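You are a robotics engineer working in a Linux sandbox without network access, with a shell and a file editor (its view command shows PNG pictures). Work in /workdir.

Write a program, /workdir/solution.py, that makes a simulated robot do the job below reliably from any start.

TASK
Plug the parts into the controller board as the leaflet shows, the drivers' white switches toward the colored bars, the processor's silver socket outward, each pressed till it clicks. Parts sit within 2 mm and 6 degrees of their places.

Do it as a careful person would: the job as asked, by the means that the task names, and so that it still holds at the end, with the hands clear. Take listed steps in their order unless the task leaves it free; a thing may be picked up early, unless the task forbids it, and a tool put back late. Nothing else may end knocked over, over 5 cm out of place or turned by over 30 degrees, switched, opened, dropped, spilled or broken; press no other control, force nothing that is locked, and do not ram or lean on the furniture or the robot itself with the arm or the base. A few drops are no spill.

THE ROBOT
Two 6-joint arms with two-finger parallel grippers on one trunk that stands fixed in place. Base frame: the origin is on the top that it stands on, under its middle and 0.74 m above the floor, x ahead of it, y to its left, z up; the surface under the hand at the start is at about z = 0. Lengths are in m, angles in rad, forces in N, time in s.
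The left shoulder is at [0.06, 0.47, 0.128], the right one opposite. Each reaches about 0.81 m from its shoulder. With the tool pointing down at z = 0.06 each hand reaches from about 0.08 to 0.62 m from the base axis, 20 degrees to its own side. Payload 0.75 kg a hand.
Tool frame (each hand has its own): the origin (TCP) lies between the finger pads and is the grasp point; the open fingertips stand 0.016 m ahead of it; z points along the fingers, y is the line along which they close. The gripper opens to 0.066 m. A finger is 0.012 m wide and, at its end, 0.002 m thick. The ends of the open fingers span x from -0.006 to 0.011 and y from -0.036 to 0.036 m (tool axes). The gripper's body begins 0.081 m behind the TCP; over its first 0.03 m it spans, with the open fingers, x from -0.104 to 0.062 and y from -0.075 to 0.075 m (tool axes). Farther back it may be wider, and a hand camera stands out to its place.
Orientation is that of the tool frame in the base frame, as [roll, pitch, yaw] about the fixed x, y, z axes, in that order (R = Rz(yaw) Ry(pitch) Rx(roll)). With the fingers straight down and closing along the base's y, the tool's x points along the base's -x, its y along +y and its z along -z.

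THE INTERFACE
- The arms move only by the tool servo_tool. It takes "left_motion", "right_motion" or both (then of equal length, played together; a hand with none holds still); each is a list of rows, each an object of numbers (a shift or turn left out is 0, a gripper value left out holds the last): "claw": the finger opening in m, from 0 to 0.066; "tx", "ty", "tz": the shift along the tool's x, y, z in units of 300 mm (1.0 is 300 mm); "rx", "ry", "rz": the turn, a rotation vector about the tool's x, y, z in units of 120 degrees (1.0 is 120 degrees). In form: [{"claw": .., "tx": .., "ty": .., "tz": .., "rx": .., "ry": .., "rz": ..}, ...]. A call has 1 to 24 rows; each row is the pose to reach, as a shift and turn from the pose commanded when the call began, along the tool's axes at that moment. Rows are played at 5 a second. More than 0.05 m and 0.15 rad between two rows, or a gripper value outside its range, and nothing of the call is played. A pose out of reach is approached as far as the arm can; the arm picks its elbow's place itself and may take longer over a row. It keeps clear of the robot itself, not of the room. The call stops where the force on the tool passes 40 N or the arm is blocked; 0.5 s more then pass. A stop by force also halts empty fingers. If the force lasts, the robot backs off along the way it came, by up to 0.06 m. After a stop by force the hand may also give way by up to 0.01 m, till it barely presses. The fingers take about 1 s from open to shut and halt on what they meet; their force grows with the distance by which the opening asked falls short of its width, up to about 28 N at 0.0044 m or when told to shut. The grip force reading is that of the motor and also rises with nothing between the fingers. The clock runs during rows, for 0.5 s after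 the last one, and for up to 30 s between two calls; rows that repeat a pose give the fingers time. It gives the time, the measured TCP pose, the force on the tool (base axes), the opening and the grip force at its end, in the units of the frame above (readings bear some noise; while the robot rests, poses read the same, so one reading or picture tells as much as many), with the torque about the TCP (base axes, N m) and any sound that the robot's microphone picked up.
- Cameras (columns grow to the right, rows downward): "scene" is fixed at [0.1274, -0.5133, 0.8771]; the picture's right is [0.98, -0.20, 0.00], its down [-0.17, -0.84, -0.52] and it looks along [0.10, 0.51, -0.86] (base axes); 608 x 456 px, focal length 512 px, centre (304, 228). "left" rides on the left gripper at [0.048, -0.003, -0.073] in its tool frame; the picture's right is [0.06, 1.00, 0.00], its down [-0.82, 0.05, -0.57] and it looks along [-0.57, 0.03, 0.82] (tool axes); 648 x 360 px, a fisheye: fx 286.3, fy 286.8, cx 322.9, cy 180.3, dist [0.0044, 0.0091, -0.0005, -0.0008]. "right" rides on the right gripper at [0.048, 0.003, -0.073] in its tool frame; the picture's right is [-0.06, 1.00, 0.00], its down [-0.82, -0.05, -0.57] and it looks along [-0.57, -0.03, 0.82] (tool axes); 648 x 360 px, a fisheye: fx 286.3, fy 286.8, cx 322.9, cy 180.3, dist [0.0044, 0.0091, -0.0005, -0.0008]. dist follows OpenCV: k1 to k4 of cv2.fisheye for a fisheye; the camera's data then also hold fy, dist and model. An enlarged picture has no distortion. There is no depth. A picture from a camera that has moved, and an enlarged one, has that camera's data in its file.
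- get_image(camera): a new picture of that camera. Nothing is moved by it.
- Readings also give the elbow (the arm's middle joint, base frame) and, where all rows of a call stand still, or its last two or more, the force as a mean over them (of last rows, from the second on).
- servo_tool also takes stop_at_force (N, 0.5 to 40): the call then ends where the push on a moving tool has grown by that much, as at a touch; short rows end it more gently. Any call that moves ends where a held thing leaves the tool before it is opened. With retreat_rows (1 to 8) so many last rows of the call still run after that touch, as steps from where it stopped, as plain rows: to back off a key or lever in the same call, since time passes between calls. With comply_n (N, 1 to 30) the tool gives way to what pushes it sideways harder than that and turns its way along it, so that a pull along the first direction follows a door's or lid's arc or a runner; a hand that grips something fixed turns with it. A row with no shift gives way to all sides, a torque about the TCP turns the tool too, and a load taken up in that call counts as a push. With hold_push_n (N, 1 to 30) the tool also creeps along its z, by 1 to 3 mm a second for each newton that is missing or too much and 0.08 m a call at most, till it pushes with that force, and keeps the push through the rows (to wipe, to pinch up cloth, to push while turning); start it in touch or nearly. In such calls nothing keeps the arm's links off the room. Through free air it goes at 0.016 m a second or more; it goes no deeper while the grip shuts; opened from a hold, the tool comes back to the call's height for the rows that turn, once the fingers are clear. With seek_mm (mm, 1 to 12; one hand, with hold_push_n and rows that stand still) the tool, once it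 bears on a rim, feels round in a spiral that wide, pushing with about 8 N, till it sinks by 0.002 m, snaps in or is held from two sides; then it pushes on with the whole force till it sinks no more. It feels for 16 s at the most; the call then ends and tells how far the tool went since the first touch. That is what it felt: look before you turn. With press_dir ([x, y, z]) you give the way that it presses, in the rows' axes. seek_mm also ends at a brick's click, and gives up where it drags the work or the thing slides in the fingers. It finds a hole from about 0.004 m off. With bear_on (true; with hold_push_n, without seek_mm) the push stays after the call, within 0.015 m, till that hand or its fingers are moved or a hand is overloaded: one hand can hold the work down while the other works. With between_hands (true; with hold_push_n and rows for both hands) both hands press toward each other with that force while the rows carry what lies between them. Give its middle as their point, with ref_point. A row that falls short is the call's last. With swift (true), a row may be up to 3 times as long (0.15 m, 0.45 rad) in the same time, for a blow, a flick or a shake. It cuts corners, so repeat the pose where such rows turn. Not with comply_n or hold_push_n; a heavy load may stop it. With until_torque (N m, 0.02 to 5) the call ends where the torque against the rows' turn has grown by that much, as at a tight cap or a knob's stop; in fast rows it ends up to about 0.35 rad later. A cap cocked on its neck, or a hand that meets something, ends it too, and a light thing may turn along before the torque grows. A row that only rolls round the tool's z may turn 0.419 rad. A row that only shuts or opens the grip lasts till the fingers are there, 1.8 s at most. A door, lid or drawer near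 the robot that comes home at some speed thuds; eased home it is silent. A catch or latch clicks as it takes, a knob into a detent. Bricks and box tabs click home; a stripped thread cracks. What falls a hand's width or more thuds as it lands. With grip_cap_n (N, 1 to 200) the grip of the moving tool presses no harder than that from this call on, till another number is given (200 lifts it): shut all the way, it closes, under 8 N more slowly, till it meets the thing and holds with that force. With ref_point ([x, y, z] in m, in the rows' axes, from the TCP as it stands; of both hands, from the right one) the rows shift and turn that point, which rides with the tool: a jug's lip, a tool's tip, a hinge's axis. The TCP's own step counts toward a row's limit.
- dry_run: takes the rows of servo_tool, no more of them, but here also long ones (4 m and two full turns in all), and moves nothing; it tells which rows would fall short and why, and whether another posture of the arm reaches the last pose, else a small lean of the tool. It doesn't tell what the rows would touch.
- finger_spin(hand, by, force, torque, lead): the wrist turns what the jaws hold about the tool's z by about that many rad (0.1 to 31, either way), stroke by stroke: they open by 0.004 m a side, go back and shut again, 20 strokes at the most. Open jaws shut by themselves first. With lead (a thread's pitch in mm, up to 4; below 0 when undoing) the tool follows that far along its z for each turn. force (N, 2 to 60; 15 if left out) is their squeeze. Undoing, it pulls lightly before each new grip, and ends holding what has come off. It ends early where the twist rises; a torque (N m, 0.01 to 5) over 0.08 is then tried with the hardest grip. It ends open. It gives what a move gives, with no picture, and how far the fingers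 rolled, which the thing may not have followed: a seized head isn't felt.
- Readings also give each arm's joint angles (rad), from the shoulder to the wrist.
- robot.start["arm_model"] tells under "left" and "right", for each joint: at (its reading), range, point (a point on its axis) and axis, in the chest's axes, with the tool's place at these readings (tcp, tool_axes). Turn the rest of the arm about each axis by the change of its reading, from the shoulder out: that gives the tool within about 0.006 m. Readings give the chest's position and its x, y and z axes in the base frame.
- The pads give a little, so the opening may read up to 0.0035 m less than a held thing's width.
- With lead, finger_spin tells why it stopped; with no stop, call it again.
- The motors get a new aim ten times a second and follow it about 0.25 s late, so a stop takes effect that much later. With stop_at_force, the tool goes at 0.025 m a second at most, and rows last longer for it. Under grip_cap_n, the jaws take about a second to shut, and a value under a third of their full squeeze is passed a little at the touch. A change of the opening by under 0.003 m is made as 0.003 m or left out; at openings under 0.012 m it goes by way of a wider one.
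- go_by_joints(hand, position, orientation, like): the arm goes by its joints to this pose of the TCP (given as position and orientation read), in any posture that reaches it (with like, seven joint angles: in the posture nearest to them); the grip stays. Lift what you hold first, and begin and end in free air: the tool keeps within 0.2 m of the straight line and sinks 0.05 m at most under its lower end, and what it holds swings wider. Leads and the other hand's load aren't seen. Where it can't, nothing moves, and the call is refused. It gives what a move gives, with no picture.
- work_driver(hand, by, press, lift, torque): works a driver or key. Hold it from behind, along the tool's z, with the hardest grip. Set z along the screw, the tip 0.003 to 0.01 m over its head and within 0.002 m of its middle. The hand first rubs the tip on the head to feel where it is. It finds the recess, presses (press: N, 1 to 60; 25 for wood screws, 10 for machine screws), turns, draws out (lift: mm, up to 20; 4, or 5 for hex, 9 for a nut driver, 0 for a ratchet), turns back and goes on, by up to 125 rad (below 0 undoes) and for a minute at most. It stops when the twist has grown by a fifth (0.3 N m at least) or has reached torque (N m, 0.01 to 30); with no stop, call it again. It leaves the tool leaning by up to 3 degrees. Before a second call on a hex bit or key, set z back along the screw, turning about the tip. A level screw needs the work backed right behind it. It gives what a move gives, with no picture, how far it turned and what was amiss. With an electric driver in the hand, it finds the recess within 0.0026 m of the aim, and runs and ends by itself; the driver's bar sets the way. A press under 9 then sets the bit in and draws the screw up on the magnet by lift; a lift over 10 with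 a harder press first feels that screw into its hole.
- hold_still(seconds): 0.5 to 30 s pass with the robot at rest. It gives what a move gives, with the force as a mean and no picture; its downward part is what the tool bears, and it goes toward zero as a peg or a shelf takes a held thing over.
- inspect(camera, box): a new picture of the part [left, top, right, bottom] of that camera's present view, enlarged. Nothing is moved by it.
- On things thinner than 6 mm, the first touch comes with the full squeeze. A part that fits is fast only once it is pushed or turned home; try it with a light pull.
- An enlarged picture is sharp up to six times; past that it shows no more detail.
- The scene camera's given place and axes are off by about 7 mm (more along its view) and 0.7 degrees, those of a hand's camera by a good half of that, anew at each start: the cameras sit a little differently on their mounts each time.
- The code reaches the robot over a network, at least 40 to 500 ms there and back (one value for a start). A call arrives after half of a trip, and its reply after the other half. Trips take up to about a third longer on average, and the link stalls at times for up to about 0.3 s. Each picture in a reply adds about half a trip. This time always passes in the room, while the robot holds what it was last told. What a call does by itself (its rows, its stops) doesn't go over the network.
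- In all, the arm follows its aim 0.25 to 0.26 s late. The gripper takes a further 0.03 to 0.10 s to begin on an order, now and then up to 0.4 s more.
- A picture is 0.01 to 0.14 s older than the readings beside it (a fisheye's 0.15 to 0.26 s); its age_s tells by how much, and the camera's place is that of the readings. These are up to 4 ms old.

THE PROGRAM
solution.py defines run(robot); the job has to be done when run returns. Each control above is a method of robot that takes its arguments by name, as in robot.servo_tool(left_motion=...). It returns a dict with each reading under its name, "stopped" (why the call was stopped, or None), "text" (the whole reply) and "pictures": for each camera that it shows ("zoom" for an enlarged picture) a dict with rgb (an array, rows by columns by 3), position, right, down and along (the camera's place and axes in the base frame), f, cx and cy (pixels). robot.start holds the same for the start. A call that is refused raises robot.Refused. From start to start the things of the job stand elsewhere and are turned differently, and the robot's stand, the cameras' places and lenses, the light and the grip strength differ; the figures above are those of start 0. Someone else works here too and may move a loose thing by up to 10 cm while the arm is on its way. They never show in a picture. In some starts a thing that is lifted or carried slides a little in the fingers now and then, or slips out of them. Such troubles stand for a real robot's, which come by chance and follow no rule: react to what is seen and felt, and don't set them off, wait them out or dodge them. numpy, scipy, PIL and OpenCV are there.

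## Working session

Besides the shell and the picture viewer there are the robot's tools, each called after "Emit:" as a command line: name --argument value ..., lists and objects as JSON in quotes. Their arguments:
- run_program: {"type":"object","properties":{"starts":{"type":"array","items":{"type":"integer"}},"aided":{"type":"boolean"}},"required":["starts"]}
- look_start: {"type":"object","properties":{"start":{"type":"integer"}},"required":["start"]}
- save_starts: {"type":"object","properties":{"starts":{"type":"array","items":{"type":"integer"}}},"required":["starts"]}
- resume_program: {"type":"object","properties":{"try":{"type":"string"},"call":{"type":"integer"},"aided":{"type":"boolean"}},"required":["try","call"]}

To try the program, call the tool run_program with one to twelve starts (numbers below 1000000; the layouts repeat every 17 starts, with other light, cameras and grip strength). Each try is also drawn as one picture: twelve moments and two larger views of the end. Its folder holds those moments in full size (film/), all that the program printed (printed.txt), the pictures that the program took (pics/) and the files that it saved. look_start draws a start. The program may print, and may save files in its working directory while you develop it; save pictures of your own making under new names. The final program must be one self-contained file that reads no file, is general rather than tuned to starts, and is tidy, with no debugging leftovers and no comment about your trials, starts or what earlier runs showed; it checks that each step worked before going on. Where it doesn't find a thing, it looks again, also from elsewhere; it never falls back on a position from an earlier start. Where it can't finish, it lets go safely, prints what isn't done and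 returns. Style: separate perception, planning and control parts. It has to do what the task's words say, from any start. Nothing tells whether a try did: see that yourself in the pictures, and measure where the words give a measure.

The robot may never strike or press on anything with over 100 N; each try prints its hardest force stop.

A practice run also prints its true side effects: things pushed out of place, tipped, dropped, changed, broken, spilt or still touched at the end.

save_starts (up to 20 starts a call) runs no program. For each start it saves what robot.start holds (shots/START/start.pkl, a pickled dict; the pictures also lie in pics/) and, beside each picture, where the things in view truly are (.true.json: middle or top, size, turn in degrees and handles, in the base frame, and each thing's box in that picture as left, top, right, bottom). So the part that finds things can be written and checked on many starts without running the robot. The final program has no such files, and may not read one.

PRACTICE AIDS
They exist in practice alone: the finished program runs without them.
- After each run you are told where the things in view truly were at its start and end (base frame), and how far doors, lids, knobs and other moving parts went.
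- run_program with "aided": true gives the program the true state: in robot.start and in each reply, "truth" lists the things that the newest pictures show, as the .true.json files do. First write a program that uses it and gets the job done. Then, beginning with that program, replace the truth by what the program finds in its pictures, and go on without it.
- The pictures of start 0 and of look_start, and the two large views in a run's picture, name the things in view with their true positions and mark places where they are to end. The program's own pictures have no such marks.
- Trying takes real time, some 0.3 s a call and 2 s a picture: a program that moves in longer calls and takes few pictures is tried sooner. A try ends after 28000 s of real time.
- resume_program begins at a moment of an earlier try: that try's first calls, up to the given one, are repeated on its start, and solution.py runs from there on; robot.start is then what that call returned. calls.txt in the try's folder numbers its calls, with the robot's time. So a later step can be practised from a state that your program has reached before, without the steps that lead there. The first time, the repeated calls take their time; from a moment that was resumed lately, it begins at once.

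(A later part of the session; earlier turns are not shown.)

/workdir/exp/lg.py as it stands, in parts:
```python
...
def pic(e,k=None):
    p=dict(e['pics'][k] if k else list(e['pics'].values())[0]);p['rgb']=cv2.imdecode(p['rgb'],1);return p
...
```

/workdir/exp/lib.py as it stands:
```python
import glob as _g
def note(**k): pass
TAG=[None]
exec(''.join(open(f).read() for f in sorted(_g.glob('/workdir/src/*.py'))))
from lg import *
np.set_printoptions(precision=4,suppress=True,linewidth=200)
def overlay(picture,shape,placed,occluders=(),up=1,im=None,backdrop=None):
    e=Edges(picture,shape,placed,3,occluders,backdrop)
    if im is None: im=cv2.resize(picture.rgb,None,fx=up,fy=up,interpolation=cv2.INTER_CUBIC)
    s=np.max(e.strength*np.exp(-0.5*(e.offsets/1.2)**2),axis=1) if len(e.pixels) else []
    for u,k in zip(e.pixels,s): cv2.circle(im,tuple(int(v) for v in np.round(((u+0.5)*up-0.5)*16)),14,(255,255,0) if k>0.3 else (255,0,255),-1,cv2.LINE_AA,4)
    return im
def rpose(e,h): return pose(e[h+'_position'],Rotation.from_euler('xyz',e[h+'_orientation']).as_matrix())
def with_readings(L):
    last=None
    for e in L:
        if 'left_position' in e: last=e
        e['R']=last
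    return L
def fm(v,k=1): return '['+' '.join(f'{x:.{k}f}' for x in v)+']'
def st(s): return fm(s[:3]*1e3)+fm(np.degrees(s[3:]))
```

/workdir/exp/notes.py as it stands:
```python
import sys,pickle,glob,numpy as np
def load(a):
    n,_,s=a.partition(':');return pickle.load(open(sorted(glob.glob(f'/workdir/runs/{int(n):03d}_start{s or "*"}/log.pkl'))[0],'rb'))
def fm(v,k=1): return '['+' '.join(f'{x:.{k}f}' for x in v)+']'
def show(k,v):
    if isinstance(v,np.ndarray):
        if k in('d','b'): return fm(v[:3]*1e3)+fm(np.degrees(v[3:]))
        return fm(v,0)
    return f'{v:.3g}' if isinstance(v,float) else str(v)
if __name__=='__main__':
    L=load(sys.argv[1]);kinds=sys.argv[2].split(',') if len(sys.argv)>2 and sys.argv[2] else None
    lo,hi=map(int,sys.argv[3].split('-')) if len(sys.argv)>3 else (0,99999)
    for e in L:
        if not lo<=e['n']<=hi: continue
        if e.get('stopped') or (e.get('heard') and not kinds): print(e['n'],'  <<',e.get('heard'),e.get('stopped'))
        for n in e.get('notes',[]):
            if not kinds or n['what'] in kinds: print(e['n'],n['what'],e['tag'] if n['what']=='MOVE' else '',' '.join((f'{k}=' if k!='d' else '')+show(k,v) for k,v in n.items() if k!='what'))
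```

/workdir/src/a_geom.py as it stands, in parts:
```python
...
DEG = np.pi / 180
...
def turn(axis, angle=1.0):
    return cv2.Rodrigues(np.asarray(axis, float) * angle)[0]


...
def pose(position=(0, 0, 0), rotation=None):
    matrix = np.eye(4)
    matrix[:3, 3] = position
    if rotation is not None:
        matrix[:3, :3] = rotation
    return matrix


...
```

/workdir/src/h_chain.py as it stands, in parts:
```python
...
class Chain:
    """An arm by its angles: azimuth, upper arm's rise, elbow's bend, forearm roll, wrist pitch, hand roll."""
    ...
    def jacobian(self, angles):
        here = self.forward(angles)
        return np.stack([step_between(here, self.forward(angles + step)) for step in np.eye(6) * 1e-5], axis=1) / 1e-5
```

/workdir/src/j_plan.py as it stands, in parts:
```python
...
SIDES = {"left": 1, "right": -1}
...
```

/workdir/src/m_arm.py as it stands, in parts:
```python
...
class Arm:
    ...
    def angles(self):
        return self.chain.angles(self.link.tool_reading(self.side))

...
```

```bash
cd /workdir && python exp/notes.py 19:3 MOVE,dab,push,socket,press,MISHAP,SEARCH,BOARDMOVED | cut -c1-150
```

```text
40 MOVE None kind=terminal block side=left at=[270 134 11] w=13.9 tilt=8.54e-07
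55 dab  [1.0 0.3 -1.0][-0.2 -0.5 0.1] f=[-6 4 4]
56 dab  [0.5 0.1 -2.1][-0.3 -0.3 -0.1] f=[-2 0 2]
57 push  n=8 [0.3 -0.2 -6.3][-0.4 0.1 -0.2] f=[3 -1 8] click=False
58 push  n=14 [0.4 -0.0 -6.5][-0.1 -0.0 -0.2] f=[1 -1 15] click=False
59 push  n=20 [0.3 0.1 -7.5][0.0 -0.0 -0.2] f=[0 -1 18] click=True
63 socket  sup=0.853 click=True [0.5 0.3 0.2][0.8 -1.0 -0.3]
63 MOVE MOTOR 1 kind=terminal block side=right at=[404 -253 11] w=13.9 tilt=8.54e-07
79 dab  [-0.2 -0.3 -4.3][-0.3 -0.3 -0.1] f=[-11 -12 -1]
80 push  n=8 [-0.3 0.1 -6.1][-0.2 -0.1 -0.1] f=[5 5 11] click=False
81 push  n=14 [-0.3 0.2 -6.2][-0.0 0.0 -0.0] f=[2 1 15] click=False
82 push  n=20 [-0.2 0.2 -6.9][-0.1 -0.1 -0.0] f=[4 3 20] click=True
86 socket  sup=0.904 click=True [-0.3 -0.0 0.0][-0.2 0.4 -0.1]
86 MOVE MOTOR 6 kind=terminal block side=right at=[219 -118 11] w=13.9 tilt=10
102 dab  [-0.7 0.6 -0.7][0.2 -0.0 0.5] f=[5 5 6]
103 dab  [0.3 0.0 -1.1][-0.1 -0.3 0.5] f=[-11 -12 0]
104 push  n=8 [0.5 -0.1 -6.4][-0.2 -0.3 0.1] f=[9 11 8] click=False
105 push  n=14 [0.6 -0.1 -6.5][0.1 -0.2 0.1] f=[10 11 16] click=False
106 push  n=20 [0.6 0.0 -6.5][0.3 -0.1 0.0] f=[-5 -4 15] click=False
107 push  n=26 [0.4 0.2 -7.3][0.4 -0.3 0.1] f=[-6 -5 16] click=True
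111 socket  sup=0.948 click=True [-0.1 0.0 -0.4][0.1 -0.1 0.5]
111 MOVE MOTOR 5 kind=terminal block side=right at=[456 -212 11] w=13.9 tilt=20
125 dab  [-1.0 1.0 0.7][0.9 0.1 -0.2] f=[-3 -3 2]
126 dab  [-0.0 -0.3 -0.8][0.5 -0.2 -0.2] f=[-2 -3 2]
127 push  n=8 [0.4 -0.4 -4.3][0.4 -0.4 0.1] f=[3 5 5] click=False
128 push  n=14 [0.7 -0.6 -6.5][0.3 -0.4 0.4] f=[9 12 13] click=False
129 push  n=20 [0.8 -0.6 -6.6][0.5 -0.4 0.4] f=[1 4 15] click=False
130 push  n=26 [0.5 -0.4 -7.4][0.7 -0.3 0.4] f=[14 20 17] click=True
134 socket  sup=0.899 click=True [-0.0 -0.1 -0.0][0.1 -0.2 0.0]
134 MOVE MOTOR 4 kind=terminal block side=right at=[362 -149 11] w=13.9 tilt=0
148 MOVE table kind=terminal block side=left at=[136 25 11] w=13.9 tilt=8.54e-07
166 dab  [-0.1 -0.1 -3.5][-0.4 0.1 -0.6] f=[-6 5 1]
167 push  n=8 [0.2 0.2 -5.9][-0.2 -0.1 -0.1] f=[6 -6 10] click=False
168 push  n=14 [0.1 0.3 -6.2][0.0 0.1 0.1] f=[-3 4 13] click=False
169 push  n=20 [0.5 0.3 -7.0][0.0 -0.0 0.1] f=[2 -0 19] click=True
173 socket  sup=0.864 click=True [0.5 0.2 0.1][0.6 -0.8 -0.0]
173 MOVE MOTOR 2 kind=terminal block side=right at=[446 -105 11] w=13.9 tilt=0
190 MOVE table kind=terminal block side=left at=[132 35 11] w=13.9 tilt=8.54e-07
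208 dab  [0.8 0.5 -0.8][-0.3 0.3 -0.3] f=[-6 6 4]
209 dab  [0.1 -0.1 -2.4][-0.4 0.5 -0.3] f=[-4 4 1]
210 push  n=8 [0.1 -0.2 -6.2][-0.2 0.2 -0.1] f=[7 -6 10] click=False
211 push  n=14 [0.2 -0.1 -6.3][0.2 -0.1 -0.1] f=[4 -3 15] click=False
212 push  n=20 [0.4 0.2 -7.5][0.1 -0.2 0.0] f=[1 -1 17] click=True
216 socket  sup=0.842 click=True [0.5 0.2 0.2][0.8 -0.9 -0.1]
216 MOVE MOTOR 3 kind=blue driver side=left at=[415 285 14] w=18.1 tilt=8.54e-07
230 dab  [0.2 2.1 -0.0][0.2 0.1 0.1] f=[-3 3 8]
231 dab  [0.0 0.4 -0.8][-0.3 0.2 0.2] f=[-6 4 4]
232 push  n=8 [-0.2 0.6 -2.5][-0.1 0.0 0.2] f=[4 -3 11] click=False
233 push  n=14 [-0.3 0.7 -3.5][0.1 -0.1 0.1] f=[-2 1 15] click=False
234 push  n=20 [-0.2 0.5 -6.3][-0.0 -0.1 0.2] f=[3 -2 17] click=True
238 socket  sup=0.764 click=True [0.1 0.1 -0.5][0.3 -0.1 0.2]
238 MOVE J1 kind=blue driver side=left at=[215 260 14] w=18.1 tilt=8.54e-07
254 dab  [0.2 1.2 -0.4][-0.3 0.2 -0.4] f=[-4 4 5]
255 dab  [-0.0 -0.0 -0.3][-0.6 0.3 -0.3] f=[-4 4 4]
256 push  n=8 [0.2 0.3 -2.4][-0.1 0.1 -0.1] f=[-1 -1 8] click=False
257 push  n=14 [0.2 0.5 -3.2][0.2 0.1 0.2] f=[2 -1 14] click=False
258 push  n=20 [0.2 -0.0 -6.6][-0.0 0.2 0.2] f=[-2 2 16] click=True
262 socket  sup=0.796 click=True [0.0 0.1 -0.3][0.3 0.2 -0.0]
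262 MOVE J2 kind=blue driver side=left at=[243 329 14] w=18.1 tilt=8.54e-07
277 dab  [0.1 0.1 -0.3][-0.2 0.4 -0.1] f=[-4 5 4]
278 push  n=8 [0.0 0.1 -1.9][0.1 0.2 0.0] f=[4 -4 9] click=False
279 push  n=14 [-0.1 0.2 -3.0][0.1 0.2 0.0] f=[5 -5 14] click=False
280 push  n=20 [0.1 -0.3 -6.1][-0.2 0.0 0.1] f=[2 -2 16] click=True
284 socket  sup=0.7 click=True [0.0 -0.5 0.1][-0.5 0.1 0.1]
284 MOVE J3 kind=gold driver side=left at=[476 323 11] w=18.1 tilt=8.54e-07
302 dab  [0.1 1.9 0.2][0.4 0.3 -0.0] f=[0 1 5]
303 dab  [0.2 -0.1 0.5][-0.0 0.3 0.1] f=[-2 3 3]
304 push  n=8 [0.2 0.2 -1.5][-0.0 0.3 0.1] f=[4 -3 11] click=False
305 push  n=14 [0.2 0.2 -3.4][0.1 0.1 0.1] f=[4 -5 15] click=False
306 push  n=20 [0.0 0.2 -6.4][-0.1 0.2 0.2] f=[1 -0 17] click=True
310 socket  sup=0.728 click=True [0.0 -0.4 -0.2][-0.8 0.5 0.3]
310 MOVE J4 kind=gold driver side=left at=[317 296 11] w=18.1 tilt=8.54e-07
324 dab  [0.2 0.6 0.7][-0.4 0.4 -0.6] f=[-9 11 0]
325 dab  [0.0 -0.2 0.9][-0.5 0.3 -0.6] f=[-6 9 1]
326 push  n=8 [0.1 0.2 -1.5][-0.1 -0.1 -0.2] f=[8 -10 8] click=False
327 push  n=14 [0.1 0.1 -3.3][-0.1 -0.0 -0.3] f=[-3 6 9] click=False
328 push  n=20 [0.2 -0.1 -6.4][-0.2 0.1 -0.3] f=[6 -9 17] click=True
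332 socket  sup=0.724 click=True [0.0 -0.5 0.1][-0.7 0.0 -0.2]
332 MOVE J5 kind=gold driver side=left at=[196 194 11] w=21 tilt=10
348 dab  [1.0 1.3 0.3][0.3 -0.7 -0.2] f=[-9 12 0]
349 dab  [0.4 -0.9 0.1][-0.2 -0.5 -0.3] f=[-1 1 4]
350 dab  [0.3 -0.6 0.4][-0.0 -0.4 -0.3] f=[-9 13 1]
351 dab  [0.7 0.3 0.3][-0.0 -0.4 -0.2] f=[-10 12 0]
352 dab  [0.4 0.2 0.5][0.2 -0.4 -0.1] f=[-3 3 3]
353 push  n=8 [0.0 0.4 -1.7][-0.1 0.1 -0.1] f=[-8 9 3] click=False
354 push  n=14 [0.4 0.3 -2.8][0.1 0.1 -0.1] f=[-2 2 10] click=False
355 push  n=20 [-0.8 0.2 -6.6][-0.1 0.5 0.0] f=[5 -8 16] click=True
359 socket  sup=0.781 click=True [0.0 -0.5 0.0][-1.2 -1.4 0.3]
359 MOVE J6 kind=processor side=left at=[135 -40 12] w=15.9 tilt=8.54e-07
377 dab  [0.4 1.9 0.7][-0.6 -0.0 0.0] f=[-1 0 8]
378 dab  [0.3 0.6 0.4][-0.8 0.1 0.2] f=[-0 1 6]
379 dab  [-1.0 0.6 0.1][-0.9 0.3 0.2] f=[-2 1 6]
380 dab  [-0.9 0.5 -0.1][-1.1 0.2 0.3] f=[-4 4 6]
381 dab  [-0.4 0.5 -0.1][-1.1 0.1 0.4] f=[-4 4 5]
382 push  n=8 [-0.2 0.2 -1.6][-0.3 -0.1 0.2] f=[4 -4 10] click=False
383 push  n=14 [-2.2 -0.2 -4.3][-0.2 0.3 0.0] f=[0 0 12] click=False
388 socket  sup=0.829 click=False [-0.2 -0.2 4.6][-0.5 -6.2 -0.3]
394 press  n=8 [0.4 -2.0 -0.7][-0.4 -0.4 -0.4] f=[3 -4 9] click=False
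395 press  n=14 [0.4 -2.1 -0.9][-0.4 -0.4 -0.4] f=[4 -4 12] click=False
396 press  n=20 [0.6 -2.5 -2.0][-0.5 -0.5 -0.5] f=[4 -6 17] click=False
397 press  n=26 [0.5 -2.0 -2.4][-0.4 -0.5 -0.5] f=[1 -2 22] click=False
398 press  n=32 [0.5 -1.4 -5.2][-0.2 -0.4 -0.5] f=[3 -3 24] click=True
402 socket  sup=0.69 click=True [-0.5 0.1 -0.3][0.9 0.7 -0.2]
402 MOVE the processor's socket kind=yellow fuse side=left at=[170 87 2] w=18 tilt=40
419 dab  [0.7 0.2 -1.8][0.6 1.6 0.4] f=[-1 7 4]
420 dab  [0.7 -0.1 -2.0][0.6 1.7 0.2] f=[-1 5 5]
421 dab  [0.4 -0.2 -1.9][0.6 1.7 0.3] f=[-2 4 5]
422 push  n=8 [0.5 0.0 -4.7][-0.1 0.2 0.2] f=[3 -6 10] click=False
423 push  n=14 [-0.2 -0.2 -8.4][-0.9 -0.6 0.6] f=[2 -6 14] click=True
427 socket  sup=0.772 click=True [-0.3 0.0 -0.6][0.3 -0.2 0.9]
427 MOVE 20 A kind=red fuse side=right at=[272 -116 2] w=18 tilt=50
446 dab  [-0.2 0.1 -0.8][-0.1 -0.6 0.3] f=[-1 -5 4]
447 push  n=8 [-0.1 0.2 -3.4][-0.4 -0.1 0.2] f=[3 8 9] click=False
448 push  n=14 [0.7 0.2 -7.3][-1.0 0.1 -0.1] f=[2 4 14] click=True
452 socket  sup=0.784 click=True [0.5 0.1 -0.8][0.1 -0.2 0.3]
452 MOVE 10 A kind=relay side=right at=[304 -189 18] w=25.9 tilt=8.54e-07
461 MISHAP  text=the fingers did not get down around the relay
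464 MOVE the relay's socket kind=relay side=right at=[305 -190 18] w=25.9 tilt=8.54e-07
479 dab  [0.5 0.8 -1.9][-0.2 -0.6 0.2] f=[-5 -7 3]
480 dab  [0.4 0.3 -1.9][-0.3 -0.5 0.1] f=[-1 -4 3]
481 push  n=8 [0.4 0.3 -5.8][-0.1 -0.3 0.0] f=[5 8 11] click=False
482 push  n=14 [0.4 0.2 -6.6][0.1 0.1 0.0] f=[-0 0 14] click=False
483 push  n=20 [0.5 0.4 -10.2][0.2 -0.1 0.0] f=[2 4 17] click=True
487 socket  sup=0.749 click=True [0.1 0.1 -0.2][-1.4 0.3 -0.4]
```

View /workdir/runs/019_start3/film.png

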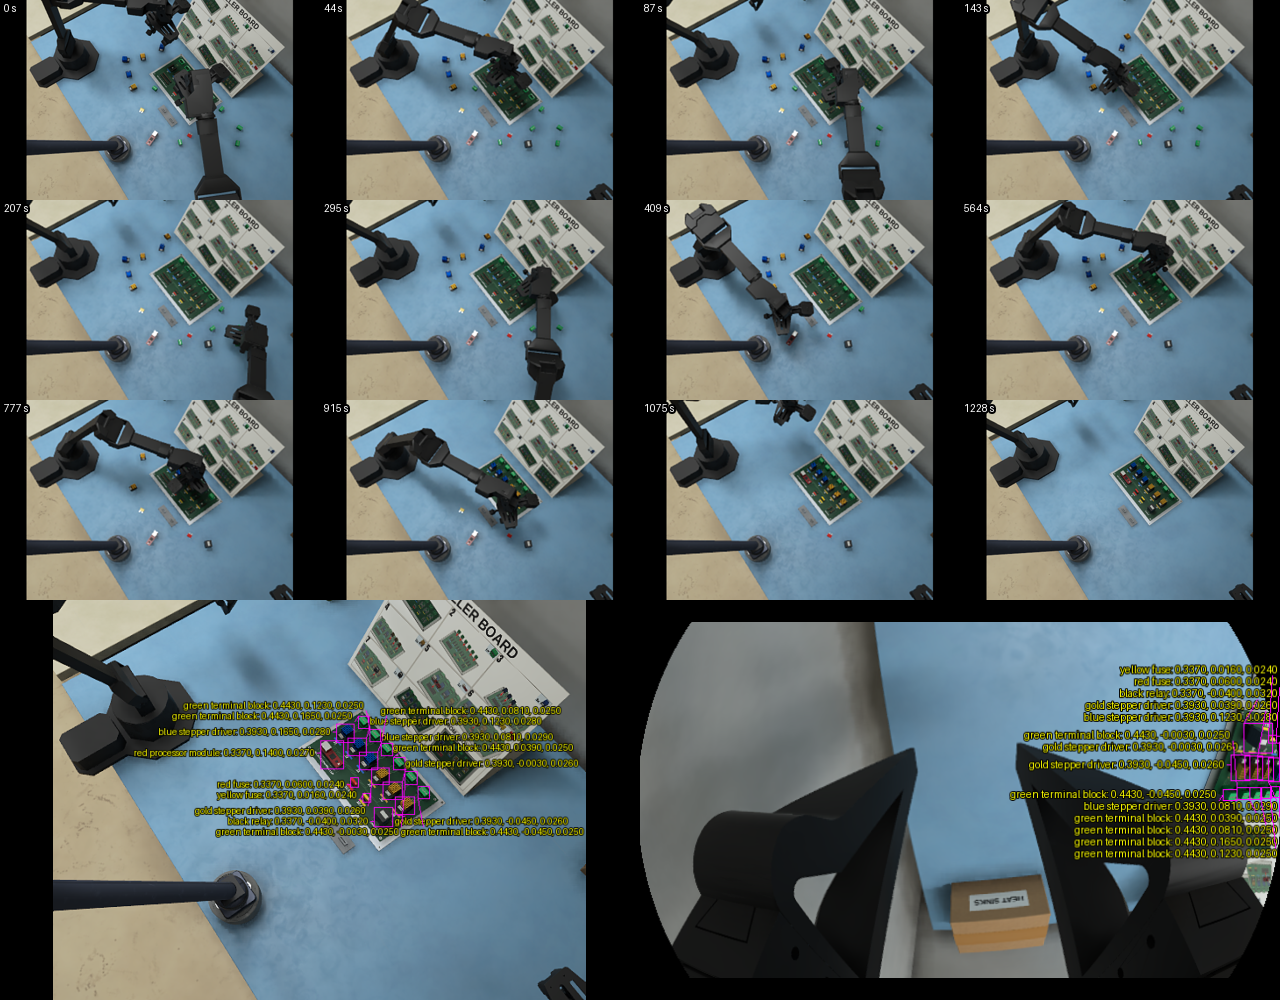

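```bash
cd /workdir && python exp/notes.py 19:5 MOVE,MISHAP,SEARCH,BOARDMOVED,socket | cut -c1-150; python exp/notes.py 19:5 '' 395-520 | grep -v hover | cut -c1-150
```

```text
40 MOVE None kind=terminal block side=right at=[202 -214 11] w=13.9 tilt=0
42 MOVE MOTOR 6 kind=terminal block side=right at=[294 -325 11] w=13.9 tilt=0
64 socket  sup=0.897 click=True [-0.4 0.1 0.1][-0.0 0.2 0.0]
64 MOVE MOTOR 6 kind=terminal block side=right at=[302 -500 11] w=13.9 tilt=0
87 socket  sup=0.886 click=True [-0.3 -0.1 0.1][-0.4 0.0 -0.1]
87 MOVE MOTOR 5 kind=terminal block side=right at=[560 -374 11] w=13.9 tilt=0
108 socket  sup=0.908 click=True [-0.3 0.1 0.1][-0.0 0.0 -0.4]
108 MOVE MOTOR 4 kind=terminal block side=right at=[186 -340 11] w=13.9 tilt=0
117 MISHAP  text=the fingers did not get down around the terminal block
120 MOVE MOTOR 3 kind=terminal block side=right at=[186 -338 11] w=13.9 tilt=0
142 socket  sup=0.886 click=True [-0.3 -0.0 0.1][-0.2 0.0 0.0]
142 MOVE MOTOR 3 kind=terminal block side=right at=[638 -370 11] w=21 tilt=20
166 socket  sup=0.93 click=True [0.5 -0.1 0.1][-0.3 -1.4 0.3]
166 SEARCH  at=[187 -337 17]
169 SEARCH  at=[187 -337 17]
172 SEARCH  at=[187 -337 17]
174 MOVE MOTOR 2 kind=terminal block side=left at=[156 -132 11] w=13.9 tilt=10
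200 socket  sup=0.867 click=True [0.3 0.1 -0.0][0.3 -0.5 -0.1]
200 MOVE MOTOR 1 kind=blue driver side=right at=[511 -171 14] w=18.1 tilt=0
230 socket  sup=0.828 click=True [0.0 -0.0 -0.4][-0.1 -0.3 0.1]
230 MOVE J3 kind=blue driver side=left at=[391 105 14] w=18.1 tilt=0
255 socket  sup=0.725 click=True [0.1 -0.4 -0.2][-0.5 -0.0 0.0]
255 MOVE J1 kind=blue driver side=left at=[526 24 14] w=21 tilt=20
271 MOVE table kind=blue driver side=right at=[144 -41 14] w=18.1 tilt=0
299 socket  sup=0.768 click=True [-0.0 -0.2 -0.3][-0.2 -0.2 -0.3]
299 MOVE J2 kind=gold driver side=right at=[253 114 11] w=18.1 tilt=10
338 socket  sup=0.843 click=True [-0.0 -0.3 -0.4][-0.4 0.5 0.0]
338 MOVE J6 kind=gold driver side=right at=[92 18 11] w=18.1 tilt=20
340 MOVE J4 kind=gold driver side=right at=[94 20 11] w=32 tilt=10
343 MOVE J5 kind=gold driver side=right at=[94 20 11] w=21 tilt=20
389 socket  sup=0.458 click=False [2.0 -1.5 -0.5][-0.1 -1.6 -1.3]
389 MOVE J4 kind=gold driver side=left at=[262 194 11] w=18.1 tilt=0
405 MOVE table kind=gold driver side=right at=[152 1 11] w=18.1 tilt=0
410 MOVE J5 kind=gold driver side=right at=[153 4 11] w=18.1 tilt=0
435 socket  sup=0.837 click=True [0.0 -0.3 -0.2][-0.5 0.2 0.0]
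435 SEARCH  at=[398 -116 16]
438 SEARCH  at=[398 -116 16]
441 SEARCH  at=[398 -116 16]
443 SEARCH  at=[187 -337 17]
446 SEARCH  at=[187 -337 17]
449 SEARCH  at=[187 -337 17]
451 SEARCH  at=[202 -214 11]
454 SEARCH  at=[202 -214 11]
457 SEARCH  at=[202 -214 11]
460 SEARCH  side=left
478 SEARCH  side=right
496 MOVE J5 kind=processor side=left at=[324 118 12] w=15.9 tilt=0
517 socket  sup=0.856 click=False [1.8 -0.1 3.0][-0.4 -8.5 0.2]
396 atgrip  [0.0 0.3 0.2][0.1 0.0 -0.2] bias=[5 7 2 1 -2 3]
400 held  sup=0.84 [0.1 0.0 0.2][-0.0 -0.3 -0.0] tried=(0, 0, 0)
400 board  sup=0 b=[0.0 0.0 0.0][0.0 0.0 0.0]
404 setdown  [0.1 1.1 0.9][0.2 -0.0 0.0]
405 MOVE table kind=gold driver side=right at=[152 1 11] w=18.1 tilt=0
410 MOVE J5 kind=gold driver side=right at=[153 4 11] w=18.1 tilt=0
412 pick  kind=gold driver sup=0.903 [-0.2 -0.1 2.9][0.2 0.3 0.1]
418 atgrip  [-0.6 -0.8 -1.2][-0.2 0.1 0.4] bias=[0 11 3 3 -3 4]
423 held  sup=0.851 [-0.1 -0.0 -0.5][0.2 -0.7 -0.5] tried=(0, 0, 0)
423 board  sup=0.611 b=[0.3 0.3 -0.4][-0.0 0.1 -0.0]
423 look  [-2.5 0.1 15.2][1.0 0.0 0.0]
427 held  sup=0.841 [0.0 0.0 -0.0][-0.1 0.0 -0.0] tried=(0, 0, 0)
427 board  sup=0.642 b=[-0.3 0.4 0.4][0.6 0.1 0.2]
427 look  [0.4 0.3 4.1][-0.0 -0.5 -0.8]
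428 dab  [0.2 -0.1 -0.7][-0.3 -0.6 -0.9] f=[-4 -5 4]
429 push  n=8 [0.1 -0.0 -2.1][-0.1 -0.3 -0.1] f=[4 3 9] click=False
430 push  n=14 [-0.1 -0.0 -3.1][0.2 0.1 0.0] f=[1 1 14] click=False
431   << snap None
431 push  n=20 [-0.1 -0.5 -6.3][-0.1 -0.0 0.1] f=[-0 0 15] click=True
435 socket  sup=0.837 click=True [0.0 -0.3 -0.2][-0.5 0.2 0.0]
435 SEARCH  at=[398 -116 16]
438 SEARCH  at=[398 -116 16]
441 SEARCH  at=[398 -116 16]
443 SEARCH  at=[187 -337 17]
446 SEARCH  at=[187 -337 17]
449 SEARCH  at=[187 -337 17]
451 SEARCH  at=[202 -214 11]
454 SEARCH  at=[202 -214 11]
457 SEARCH  at=[202 -214 11]
460 SEARCH  side=left
478 SEARCH  side=right
496 MOVE J5 kind=processor side=left at=[324 118 12] w=15.9 tilt=0
498 pick  kind=processor sup=0.904 [0.0 -0.9 0.6][-0.2 0.6 0.3]
502 atgrip  [0.3 0.2 0.0][-0.1 -0.1 0.3] bias=[1 6 -2 -1 2 2]
505 held  sup=0.795 [-0.3 0.1 0.7][-0.2 0.1 -0.4] tried=(0, 0, 0)
505 board  sup=0.861 b=[-0.3 -0.3 0.3][-0.2 0.1 -0.0]
505 look  [-1.2 3.3 14.6][0.1 0.3 0.7]
509 held  sup=0.807 [0.1 0.1 -0.1][-0.1 -0.0 -0.1] tried=(0, 0, 0)
509 board  sup=0.856 b=[-0.2 -0.4 -0.1][-0.2 0.0 0.0]
509 look  [-0.4 -0.3 1.9][-0.1 0.2 -0.1]
510 dab  [0.4 0.0 0.1][-0.1 0.2 -0.1] f=[-8 12 2]
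511 push  n=8 [0.2 -0.0 -1.5][-0.2 0.0 -0.1] f=[5 -7 12] click=False
512 push  n=14 [-1.7 -0.1 -4.9][-0.4 0.4 -0.1] f=[-2 4 11] click=False
514 held  sup=0.797 [-2.5 0.3 -3.5][-0.6 -8.3 -0.3] tried=(0, 0, -12)
514 board  sup=0.85 b=[0.1 -0.2 0.2][-0.1 -0.2 -0.0]
514 look  [0.9 0.0 -1.9][-0.0 -7.8 0.3]
517 socket  sup=0.856 click=False [1.8 -0.1 3.0][-0.4 -8.5 0.2]
```

```bash
cd /workdir && python exp/notes.py 19:5 '' 299-390 | grep -v hover | cut -c1-150;  python exp/notes.py 19:5 '' 108-118 | cut -c1-150; python exp/notes.py 19:3 '' 452-462 | cut -c1-150
```

```text
299 socket  sup=0.768 click=True [-0.0 -0.2 -0.3][-0.2 -0.2 -0.3]
299 MOVE J2 kind=gold driver side=right at=[253 114 11] w=18.1 tilt=10
301 pick  kind=gold driver sup=0.652 [0.3 1.3 4.0][1.3 0.3 -0.4]
306 atgrip  [-0.4 0.3 -0.1][0.1 0.1 0.4] bias=[-0 14 -0 -1 0 3]
311 held  sup=0.828 [-0.4 -0.6 -1.9][2.1 -1.3 -0.4] tried=(0, 0, 0)
311 board  sup=0.825 b=[-0.6 -0.1 -0.5][-0.1 0.4 0.1]
311 look  [-0.2 0.5 18.7][2.2 -1.6 0.9]
315 held  sup=0.827 [0.2 0.0 -0.2][-0.1 0.6 0.1] tried=(0, 0, 0)
315 board  sup=0.767 b=[-0.7 -0.4 -0.7][-0.1 0.3 0.2]
315 look  [-0.1 0.3 4.9][-0.5 0.2 0.2]
316 dab  [-0.4 0.4 -1.2][-0.9 -0.1 -0.2] f=[-4 -3 5]
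317 dab  [-0.2 -0.3 -1.3][-1.0 -0.1 -0.2] f=[-5 -2 5]
318 push  n=8 [-0.4 0.9 -3.4][-0.1 0.1 -0.2] f=[6 3 11] click=False
319 push  n=14 [-0.1 3.4 -5.9][0.8 0.1 -0.3] f=[2 1 13] click=False
320 push  n=20 [-0.2 4.0 -7.5][0.8 -0.0 -0.2] f=[-0 1 20] click=False
321 push  n=26 [-0.4 3.8 -9.9][0.6 -0.3 -0.2] f=[-5 -2 23] click=False
322 push  n=32 [-0.8 4.4 -13.7][0.8 -0.1 -0.2] f=[-2 1 29] click=False
324 held  sup=0.874 [6.4 0.3 -9.0][-0.6 12.0 0.3] tried=(0, 0, 0)
324 board  sup=0.779 b=[-0.7 0.2 -1.0][-0.3 0.3 0.1]
324 look  [0.0 -0.3 -3.3][-11.4 0.4 -0.3]
326 held  sup=0.86 [-0.0 0.0 0.1][-0.1 -0.1 -0.0] tried=(0, 0, 0)
326 board  sup=0.785 b=[-0.3 0.2 -0.2][-0.0 0.2 0.1]
326 look  [0.1 0.5 10.4][0.1 0.2 -0.3]
330 held  sup=0.852 [0.0 0.0 -0.0][-0.1 0.0 0.0] tried=(0, 0, 0)
330 board  sup=0.762 b=[-0.6 0.4 -0.2][0.0 0.3 0.2]
330 look  [0.5 -0.1 4.4][-0.0 -0.0 0.2]
331 dab  [0.0 0.0 -0.7][-0.2 0.0 0.1] f=[-2 -2 6]
332 push  n=8 [0.0 0.5 -2.7][0.2 0.2 -0.2] f=[1 3 4] click=False
333 push  n=14 [0.1 0.3 -3.8][-0.1 0.0 -0.1] f=[-2 -1 13] click=False
334   << snap None
334 push  n=20 [0.1 -0.3 -6.5][-0.1 0.1 -0.0] f=[5 3 16] click=True
338 socket  sup=0.843 click=True [-0.0 -0.3 -0.4][-0.4 0.5 0.0]
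338 MOVE J6 kind=gold driver side=right at=[92 18 11] w=18.1 tilt=20
340 MOVE J4 kind=gold driver side=right at=[94 20 11] w=32 tilt=10
343 MOVE J5 kind=gold driver side=right at=[94 20 11] w=21 tilt=20
345 pick  kind=gold driver sup=0.767 [0.2 0.1 3.4][0.7 0.7 0.0]
351 atgrip  [0.5 0.3 -0.9][-0.1 -0.1 0.1] bias=[-0 16 6 3 -3 0]
355 held  sup=0.872 [-0.0 0.2 0.3][-0.5 -0.8 -0.2] tried=(0, 0, 0)
355 board  sup=0.836 b=[-0.5 0.4 -0.5][0.0 0.2 0.0]
355 look  [-1.2 -1.2 16.2][1.0 -0.4 0.3]
359 held  sup=0.887 [-0.0 -0.1 0.1][0.2 0.0 0.1] tried=(0, 0, 0)
359 board  sup=0.833 b=[-0.5 0.0 -0.5][-0.1 0.2 0.1]
359 look  [-0.4 -0.1 4.4][-0.2 0.1 -0.1]
360 dab  [-1.1 -0.0 -0.6][-0.5 0.2 -0.2] f=[-1 -2 6]
361 dab  [-0.9 -0.4 -0.5][-0.5 0.1 -0.2] f=[-2 -2 4]
362 dab  [0.1 0.0 -0.4][-0.4 -0.2 -0.3] f=[-4 -2 4]
363 push  n=8 [-0.1 0.0 -1.5][-0.4 -0.1 -0.1] f=[3 2 9] click=False
364 push  n=14 [0.3 -0.4 -2.9][-0.2 -0.1 -0.1] f=[3 4 12] click=False
365 push  n=20 [2.8 -0.6 -6.2][-0.3 -0.4 0.0] f=[5 6 15] click=False
366 push  n=26 [3.0 -0.5 -7.0][-0.0 -0.3 0.3] f=[5 7 20] click=False
367 push  n=32 [3.0 -0.7 -7.6][0.1 -0.4 0.5] f=[8 12 25] click=False
368 push  n=38 [4.6 -0.4 -10.6][0.2 -0.8 0.6] f=[10 12 25] click=False
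370 held  sup=0.668 [4.0 0.1 -4.7][-0.4 10.5 0.3] tried=(0, -3, 12)
370 board  sup=0.733 b=[-0.5 0.4 -0.4][0.0 0.2 0.1]
370 look  [2.8 -0.3 -4.6][0.3 9.8 0.1]
372 held  sup=0.654 [0.2 -0.0 -0.0][0.1 0.5 -0.2] tried=(0, 0, 0)
372 board  sup=0.807 b=[-0.4 0.3 -0.2][0.0 0.2 0.1]
372 look  [4.3 -2.0 8.6][-0.7 0.6 -0.4]
376 held  sup=0.653 [-0.0 -0.0 0.1][0.0 0.0 -0.0] tried=(0, 0, 0)
376 board  sup=0.729 b=[-0.0 0.1 0.1][0.1 0.1 0.1]
376 look  [-1.8 2.1 6.2][0.2 0.4 -0.3]
377 dab  [-0.8 -1.7 -4.7][-1.0 -0.5 -0.2] f=[-3 -3 1]
378 dab  [-0.7 -0.2 -4.7][-0.5 -0.6 -0.0] f=[-4 -3 1]
379 push  n=8 [-0.6 0.1 -5.9][-0.1 -0.3 -0.1] f=[0 1 6] click=False
380 push  n=14 [-0.4 0.1 -6.3][0.1 -0.2 0.4] f=[2 3 14] click=False
381 push  n=20 [-0.4 0.0 -6.4][0.1 -0.2 0.4] f=[-1 1 17] click=False
382 push  n=26 [-0.6 0.1 -6.4][0.2 -0.2 0.3] f=[5 5 21] click=False
383 push  n=32 [-0.4 0.1 -6.7][0.3 -0.4 0.4] f=[1 3 25] click=False
384 push  n=38 [-0.4 0.1 -6.8][0.3 -0.4 0.4] f=[-1 0 28] click=False
386 held  sup=0.635 [0.6 -0.6 -0.7][1.5 1.0 0.7] tried=(0, 0, 0)
386 board  sup=0.732 b=[-0.3 0.3 -0.1][0.1 0.1 0.1]
386 look  [-0.8 0.2 -5.5][-1.3 0.5 -0.2]
389 socket  sup=0.458 click=False [2.0 -1.5 -0.5][-0.1 -1.6 -1.3]
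389 MOVE J4 kind=gold driver side=left at=[262 194 11] w=18.1 tilt=0
108 socket  sup=0.908 click=True [-0.3 0.1 0.1][-0.0 0.0 -0.4]
108 MOVE MOTOR 4 kind=terminal block side=right at=[186 -340 11] w=13.9 tilt=0
111 pick  kind=terminal block sup=0.859 [0.1 1.5 0.7][-0.4 0.3 1.9]
117 atgrip  [0.8 1.2 3.4][0.7 -0.7 -0.4] bias=[4 3 -0 2 2 -5]
117 MISHAP  text=the fingers did not get down around the terminal block
452 socket  sup=0.784 click=True [0.5 0.1 -0.8][0.1 -0.2 0.3]
452 MOVE 10 A kind=relay side=right at=[304 -189 18] w=25.9 tilt=8.54e-07
455 pick  kind=relay sup=0.947 [1.1 -0.7 -0.7][0.5 0.3 -1.3]
461 atgrip  [-1.7 -2.2 -2.8][-0.6 0.5 -0.1] bias=[0 8 -3 -1 -2 -6]
461 MISHAP  text=the fingers did not get down around the relay
```

```bash
cd /workdir/exp && rm -f ../tmp/a.png && cat > v9.py <<'EOF'
from lib import *
from notes import load
import sys
L=load(sys.argv[1]);ns=[int(a) for a in sys.argv[2].split(',')]
ims=[]
for n in ns:
    im=cv2.resize(pic(L[n])['rgb'],(432,432),interpolation=cv2.INTER_AREA).copy();cv2.putText(im,str(n),(5,20),0,0.7,(255,255,0),2);ims.append(im)
show(ims,min(3,len(ims)))
EOF
python v9.py 19:5 359,370,372,376,386,389; python - <<'EOF'
import sys;sys.path.insert(0,'/workdir/exp')
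from notes import *
for r in ('19:3','19:5'):
    L=load(r)
    print(r,[ (round(e['right_finger_force'],1),round(e['left_finger_force'],1)) for e in L if any(n['what']=='push' and n['n']==8 for n in e.get('notes',[]))])
EOF
```

```text
19:3 [(0.0, 29.1), (29.2, 0.1), (29.2, 0.0), (28.9, 0.0), (0.1, 29.1), (0.1, 29.1), (0.0, 28.8), (0.0, 29.1), (0.0, 29.2), (0.0, 29.4), (0.0, 29.3), (0.1, 29.0), (0.2, 28.9), (0.1, 29.3), (28.8, 0.0), (29.4, 0.1)]
19:5 [(29.5, 0.1), (29.3, 0.2), (29.3, 0.0), (29.1, 0.1), (29.3, 0.2), (0.0, 28.9), (28.5, 0.1), (0.1, 29.0), (28.6, 0.0), (29.0, 0.1), (28.5, 0.1), (28.6, 0.0), (28.9, 0.1), (29.5, 0.1), (0.0, 28.9)]
```

View /workdir/tmp/a.png

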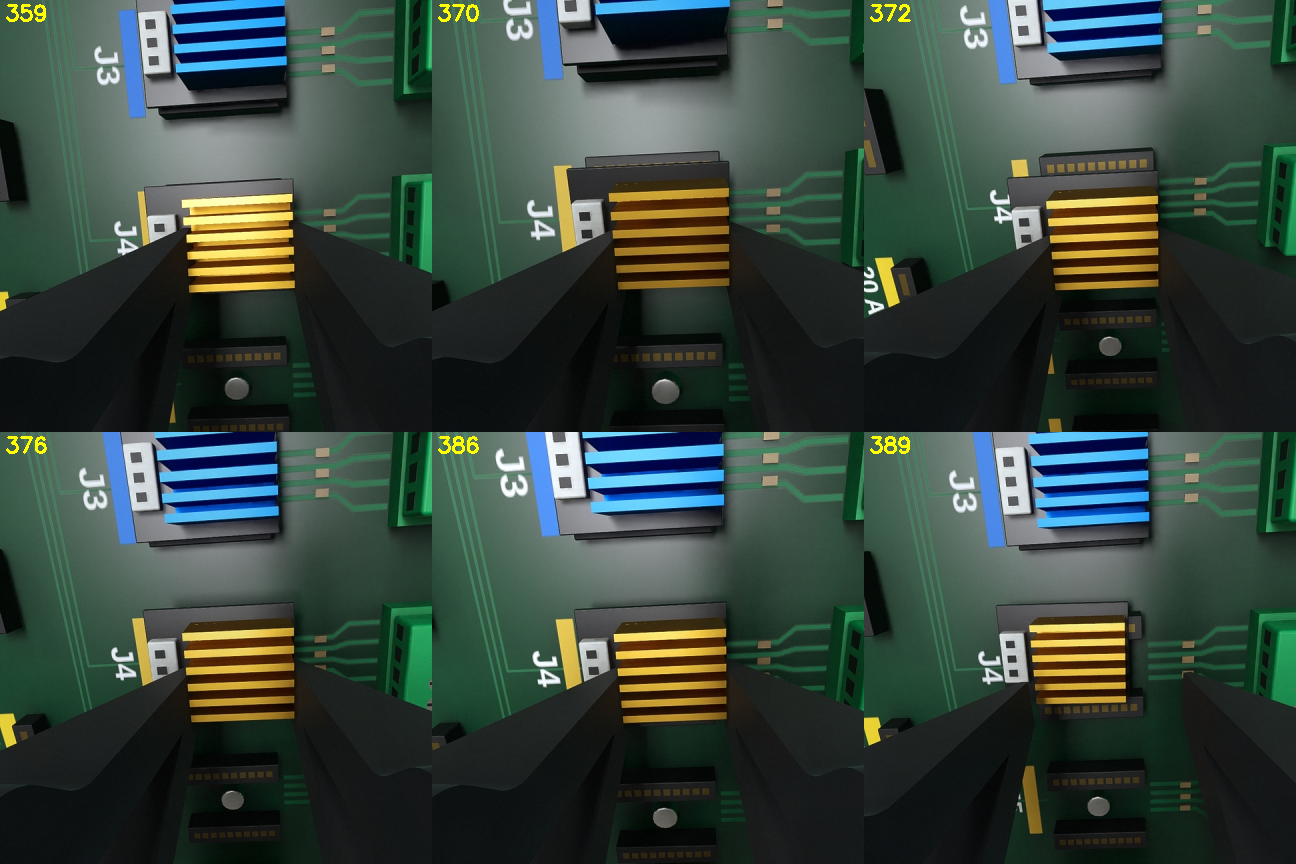

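```bash
cd /workdir/exp && cat > jt.py <<'EOF'
from lib import *
from notes import load
import sys
L=with_readings(load(sys.argv[1]));side=sys.argv[2];lo,hi=map(int,sys.argv[3].split('-'))
ch=Chain(L[0]['arm_model'][side],np.array(L[0]['chest position']))
cmd=rpose(L[0],side);ref=None
for e in L[1:hi+1]:
    kw=e['kw']
    if e['call']=='go_by_joints' and kw['hand']==side: cmd=pose(kw['position'],Rotation.from_euler('xyz',kw['orientation']).as_matrix())
    rows=kw.get(side+'_motion')
    if rows:
        r=rows[-1];cmd=cmd@pose(np.array([r['tx'],r['ty'],r['tz']])*0.3,turn(np.array([r['rx'],r['ry'],r['rz']])*120*DEG))
        if e.get('stopped'): cmd=rpose(e,side)
    if e['n']>=lo and rows:
        m=rpose(e,side)
        if ref is None: ref=rpose(L[hi]['R'],side);qr=ch.angles(ref)
        print(e['n'],len(rows),'pos',fm((m[:3,3]-ref[:3,3])*1e3),'cmd',fm((ch.angles(cmd)-qr)*1e3,0),'meas',fm((ch.angles(m)-qr)*1e3,0),'F',fm(e[side+'_force'],0))
print(fm(qr,2))
EOF
python jt.py 19:5 right 112-117; python jt.py 19:3 right 456-461;python jt.py 19:3 right 466-472
```

```text
112 4 pos [-1.4 -1.6 19.0] cmd [3 48 -46 -0 110 -15] meas [-4 52 -40 -2 110 -10] F [1 1 4]
113 5 pos [-1.4 -0.8 8.5] cmd [3 18 -26 3 62 -15] meas [-0 16 -24 -1 62 -14] F [2 -1 3]
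114 5 pos [-0.3 -1.2 0.0] cmd [-6 -4 -10 3 21 1] meas [-4 -12 -10 -0 20 6] F [-1 -1 2]
115 5 pos [-1.1 -0.3 -2.6] cmd [3 -13 -2 3 0 -25] meas [3 -18 -3 0 3 -17] F [2 -0 3]
116 5 pos [-0.5 -2.1 -4.0] cmd [-8 -14 -1 3 -1 -3] meas [-12 -21 1 8 -2 -13] F [1 3 2]
117 6 pos [0.0 0.0 0.0] cmd [7 11 -12 0 -1 1] meas [0 0 0 0 0 0] F [2 -0 -3]
[0.81 1.72 2.43 0.07 0.84 -1.02]
456 4 pos [1.9 1.6 26.1] cmd [-4 51 -35 -4 61 0] meas [3 51 -28 -8 59 -2] F [1 1 3]
457 5 pos [2.7 2.0 16.1] cmd [-4 34 -21 -4 30 0] meas [2 32 -17 -8 29 -0] F [1 0 4]
458 5 pos [1.9 1.8 6.5] cmd [-5 16 -11 1 6 0] meas [-1 12 -9 0 8 0] F [1 2 2]
459 4 pos [1.8 1.6 3.4] cmd [3 9 -5 1 -7 0] meas [-0 8 -2 -0 -4 1] F [2 1 3]
460 4 pos [1.6 1.3 2.2] cmd [4 7 -5 1 -7 0] meas [-1 7 1 -0 -9 1] F [2 1 3]
461 4 pos [0.0 0.0 0.0] cmd [4 6 -16 1 -4 0] meas [0 0 0 0 0 0] F [-4 -6 -0]
[0.83 1.14 1.75 -0.00 1.01 1.32]
466 16 pos [3.0 -1.0 31.7] cmd [-2 58 -45 -4 93 -5] meas [-4 53 -46 -7 96 1] F [1 2 4]
468 4 pos [1.8 -0.7 23.3] cmd [3 47 -32 -3 69 -15] meas [-1 42 -31 -7 69 -6] F [1 1 4]
469 5 pos [1.6 -0.7 13.9] cmd [3 30 -17 -3 37 1] meas [-1 28 -14 -6 35 -5] F [1 1 3]
470 5 pos [0.5 0.0 4.4] cmd [3 12 -7 1 14 3] meas [-2 6 -9 2 17 -3] F [2 0 4]
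471 4 pos [0.2 0.1 0.5] cmd [3 6 -1 1 1 3] meas [-0 0 -1 -0 2 -0] F [2 1 2]
472 4 pos [0.0 0.0 0.0] cmd [3 6 -1 1 1 3] meas [0 0 0 0 0 0] F [2 1 5]
[0.85 1.16 1.76 -0.00 1.00 -1.81]
```

```bash
cd /workdir/exp && rm -f ../tmp/a.png && cat > fr.py <<'EOF'
from lib import *
from notes import load
import sys
D=[]
for run in sys.argv[1:]:
  L=with_readings(load(run))
  for side in SIDES:
    ch=Chain(L[0]['arm_model'][side],np.array(L[0]['chest position']))
    cmd=rpose(L[0],side);prev=None
    for e in L[1:]:
        kw=e['kw']
        if e['call']=='go_by_joints' and kw['hand']==side: cmd=pose(kw['position'],Rotation.from_euler('xyz',kw['orientation']).as_matrix());prev=None
        rows=kw.get(side+'_motion')
        if rows:
            P=[cmd@pose(np.array([r['tx'],r['ty'],r['tz']])*0.3,turn(np.array([r['rx'],r['ry'],r['rz']])*120*DEG)) for r in rows]
            c0=ch.angles(cmd);cmd=P[-1]
            q=ch.angles(rpose(e,side));kinds=[n['what'] for n in e.get('notes',[])]
            rest=len(rows)>3 and rows[-1]==rows[-2]==rows[-3]==rows[-4]
            if prev is not None and rest and len(rows)<9 and not {'push','dab','press','setdown'}&set(kinds) and not pk&{'push','dab','press'}:
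                D.append((q,q-prev,ch.angles(cmd)-q,ch.jacobian(q)[2]))
            prev=q;pk=set(kinds)
            if e.get('stopped'): cmd=rpose(e,side)
q,dq,lag,J=map(np.array,zip(*D));ims=[]
for j in range(6):
    x=J[:,j] if j in(1,2) else J[:,1]
    im=np.full((400,420,3),255,np.uint8)
    f=lambda a,b:(int(10+abs(a)/0.65*400),int(200-b*1e3*5))
    for b in range(-30,40,10): cv2.line(im,f(0,b*1e-3),f(0.65,b*1e-3),(210,210,210) if b else (0,0,0))
    for a in np.arange(0,0.65,0.1): cv2.line(im,f(a,-.04),f(a,.04),(210,210,210))
    for a,d,b in zip(x,dq[:,j],lag[:,j]):
        if abs(d)>0.003: cv2.circle(im,f(a,b),2,(220,0,0) if d>0 else (0,0,220),-1)
    cv2.putText(im,f'j{j} lag (10 mrad grid) vs lever; red=up',(5,15),0,0.5,(0,0,0));ims.append(im)
show(ims,3);print(len(q))
EOF
python fr.py 19:3 19:5 15 14
```

```text
Traceback (most recent call last):
  File "/workdir/exp/fr.py", line 15, in <module>
    P=[cmd@pose(np.array([r['tx'],r['ty'],r['tz']])*0.3,turn(np.array([r['rx'],r['ry'],r['rz']])*120*DEG)) for r in rows]
                                  ~^^^^^^
KeyError: 'ty'
```

View /workdir/tmp/a.png

```text
The path /workdir/tmp/a.png does not exist. Please provide a valid path.
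```

```bash
cd /workdir/exp && python fr.py 19:3 19:5 18
```

```text
437
```

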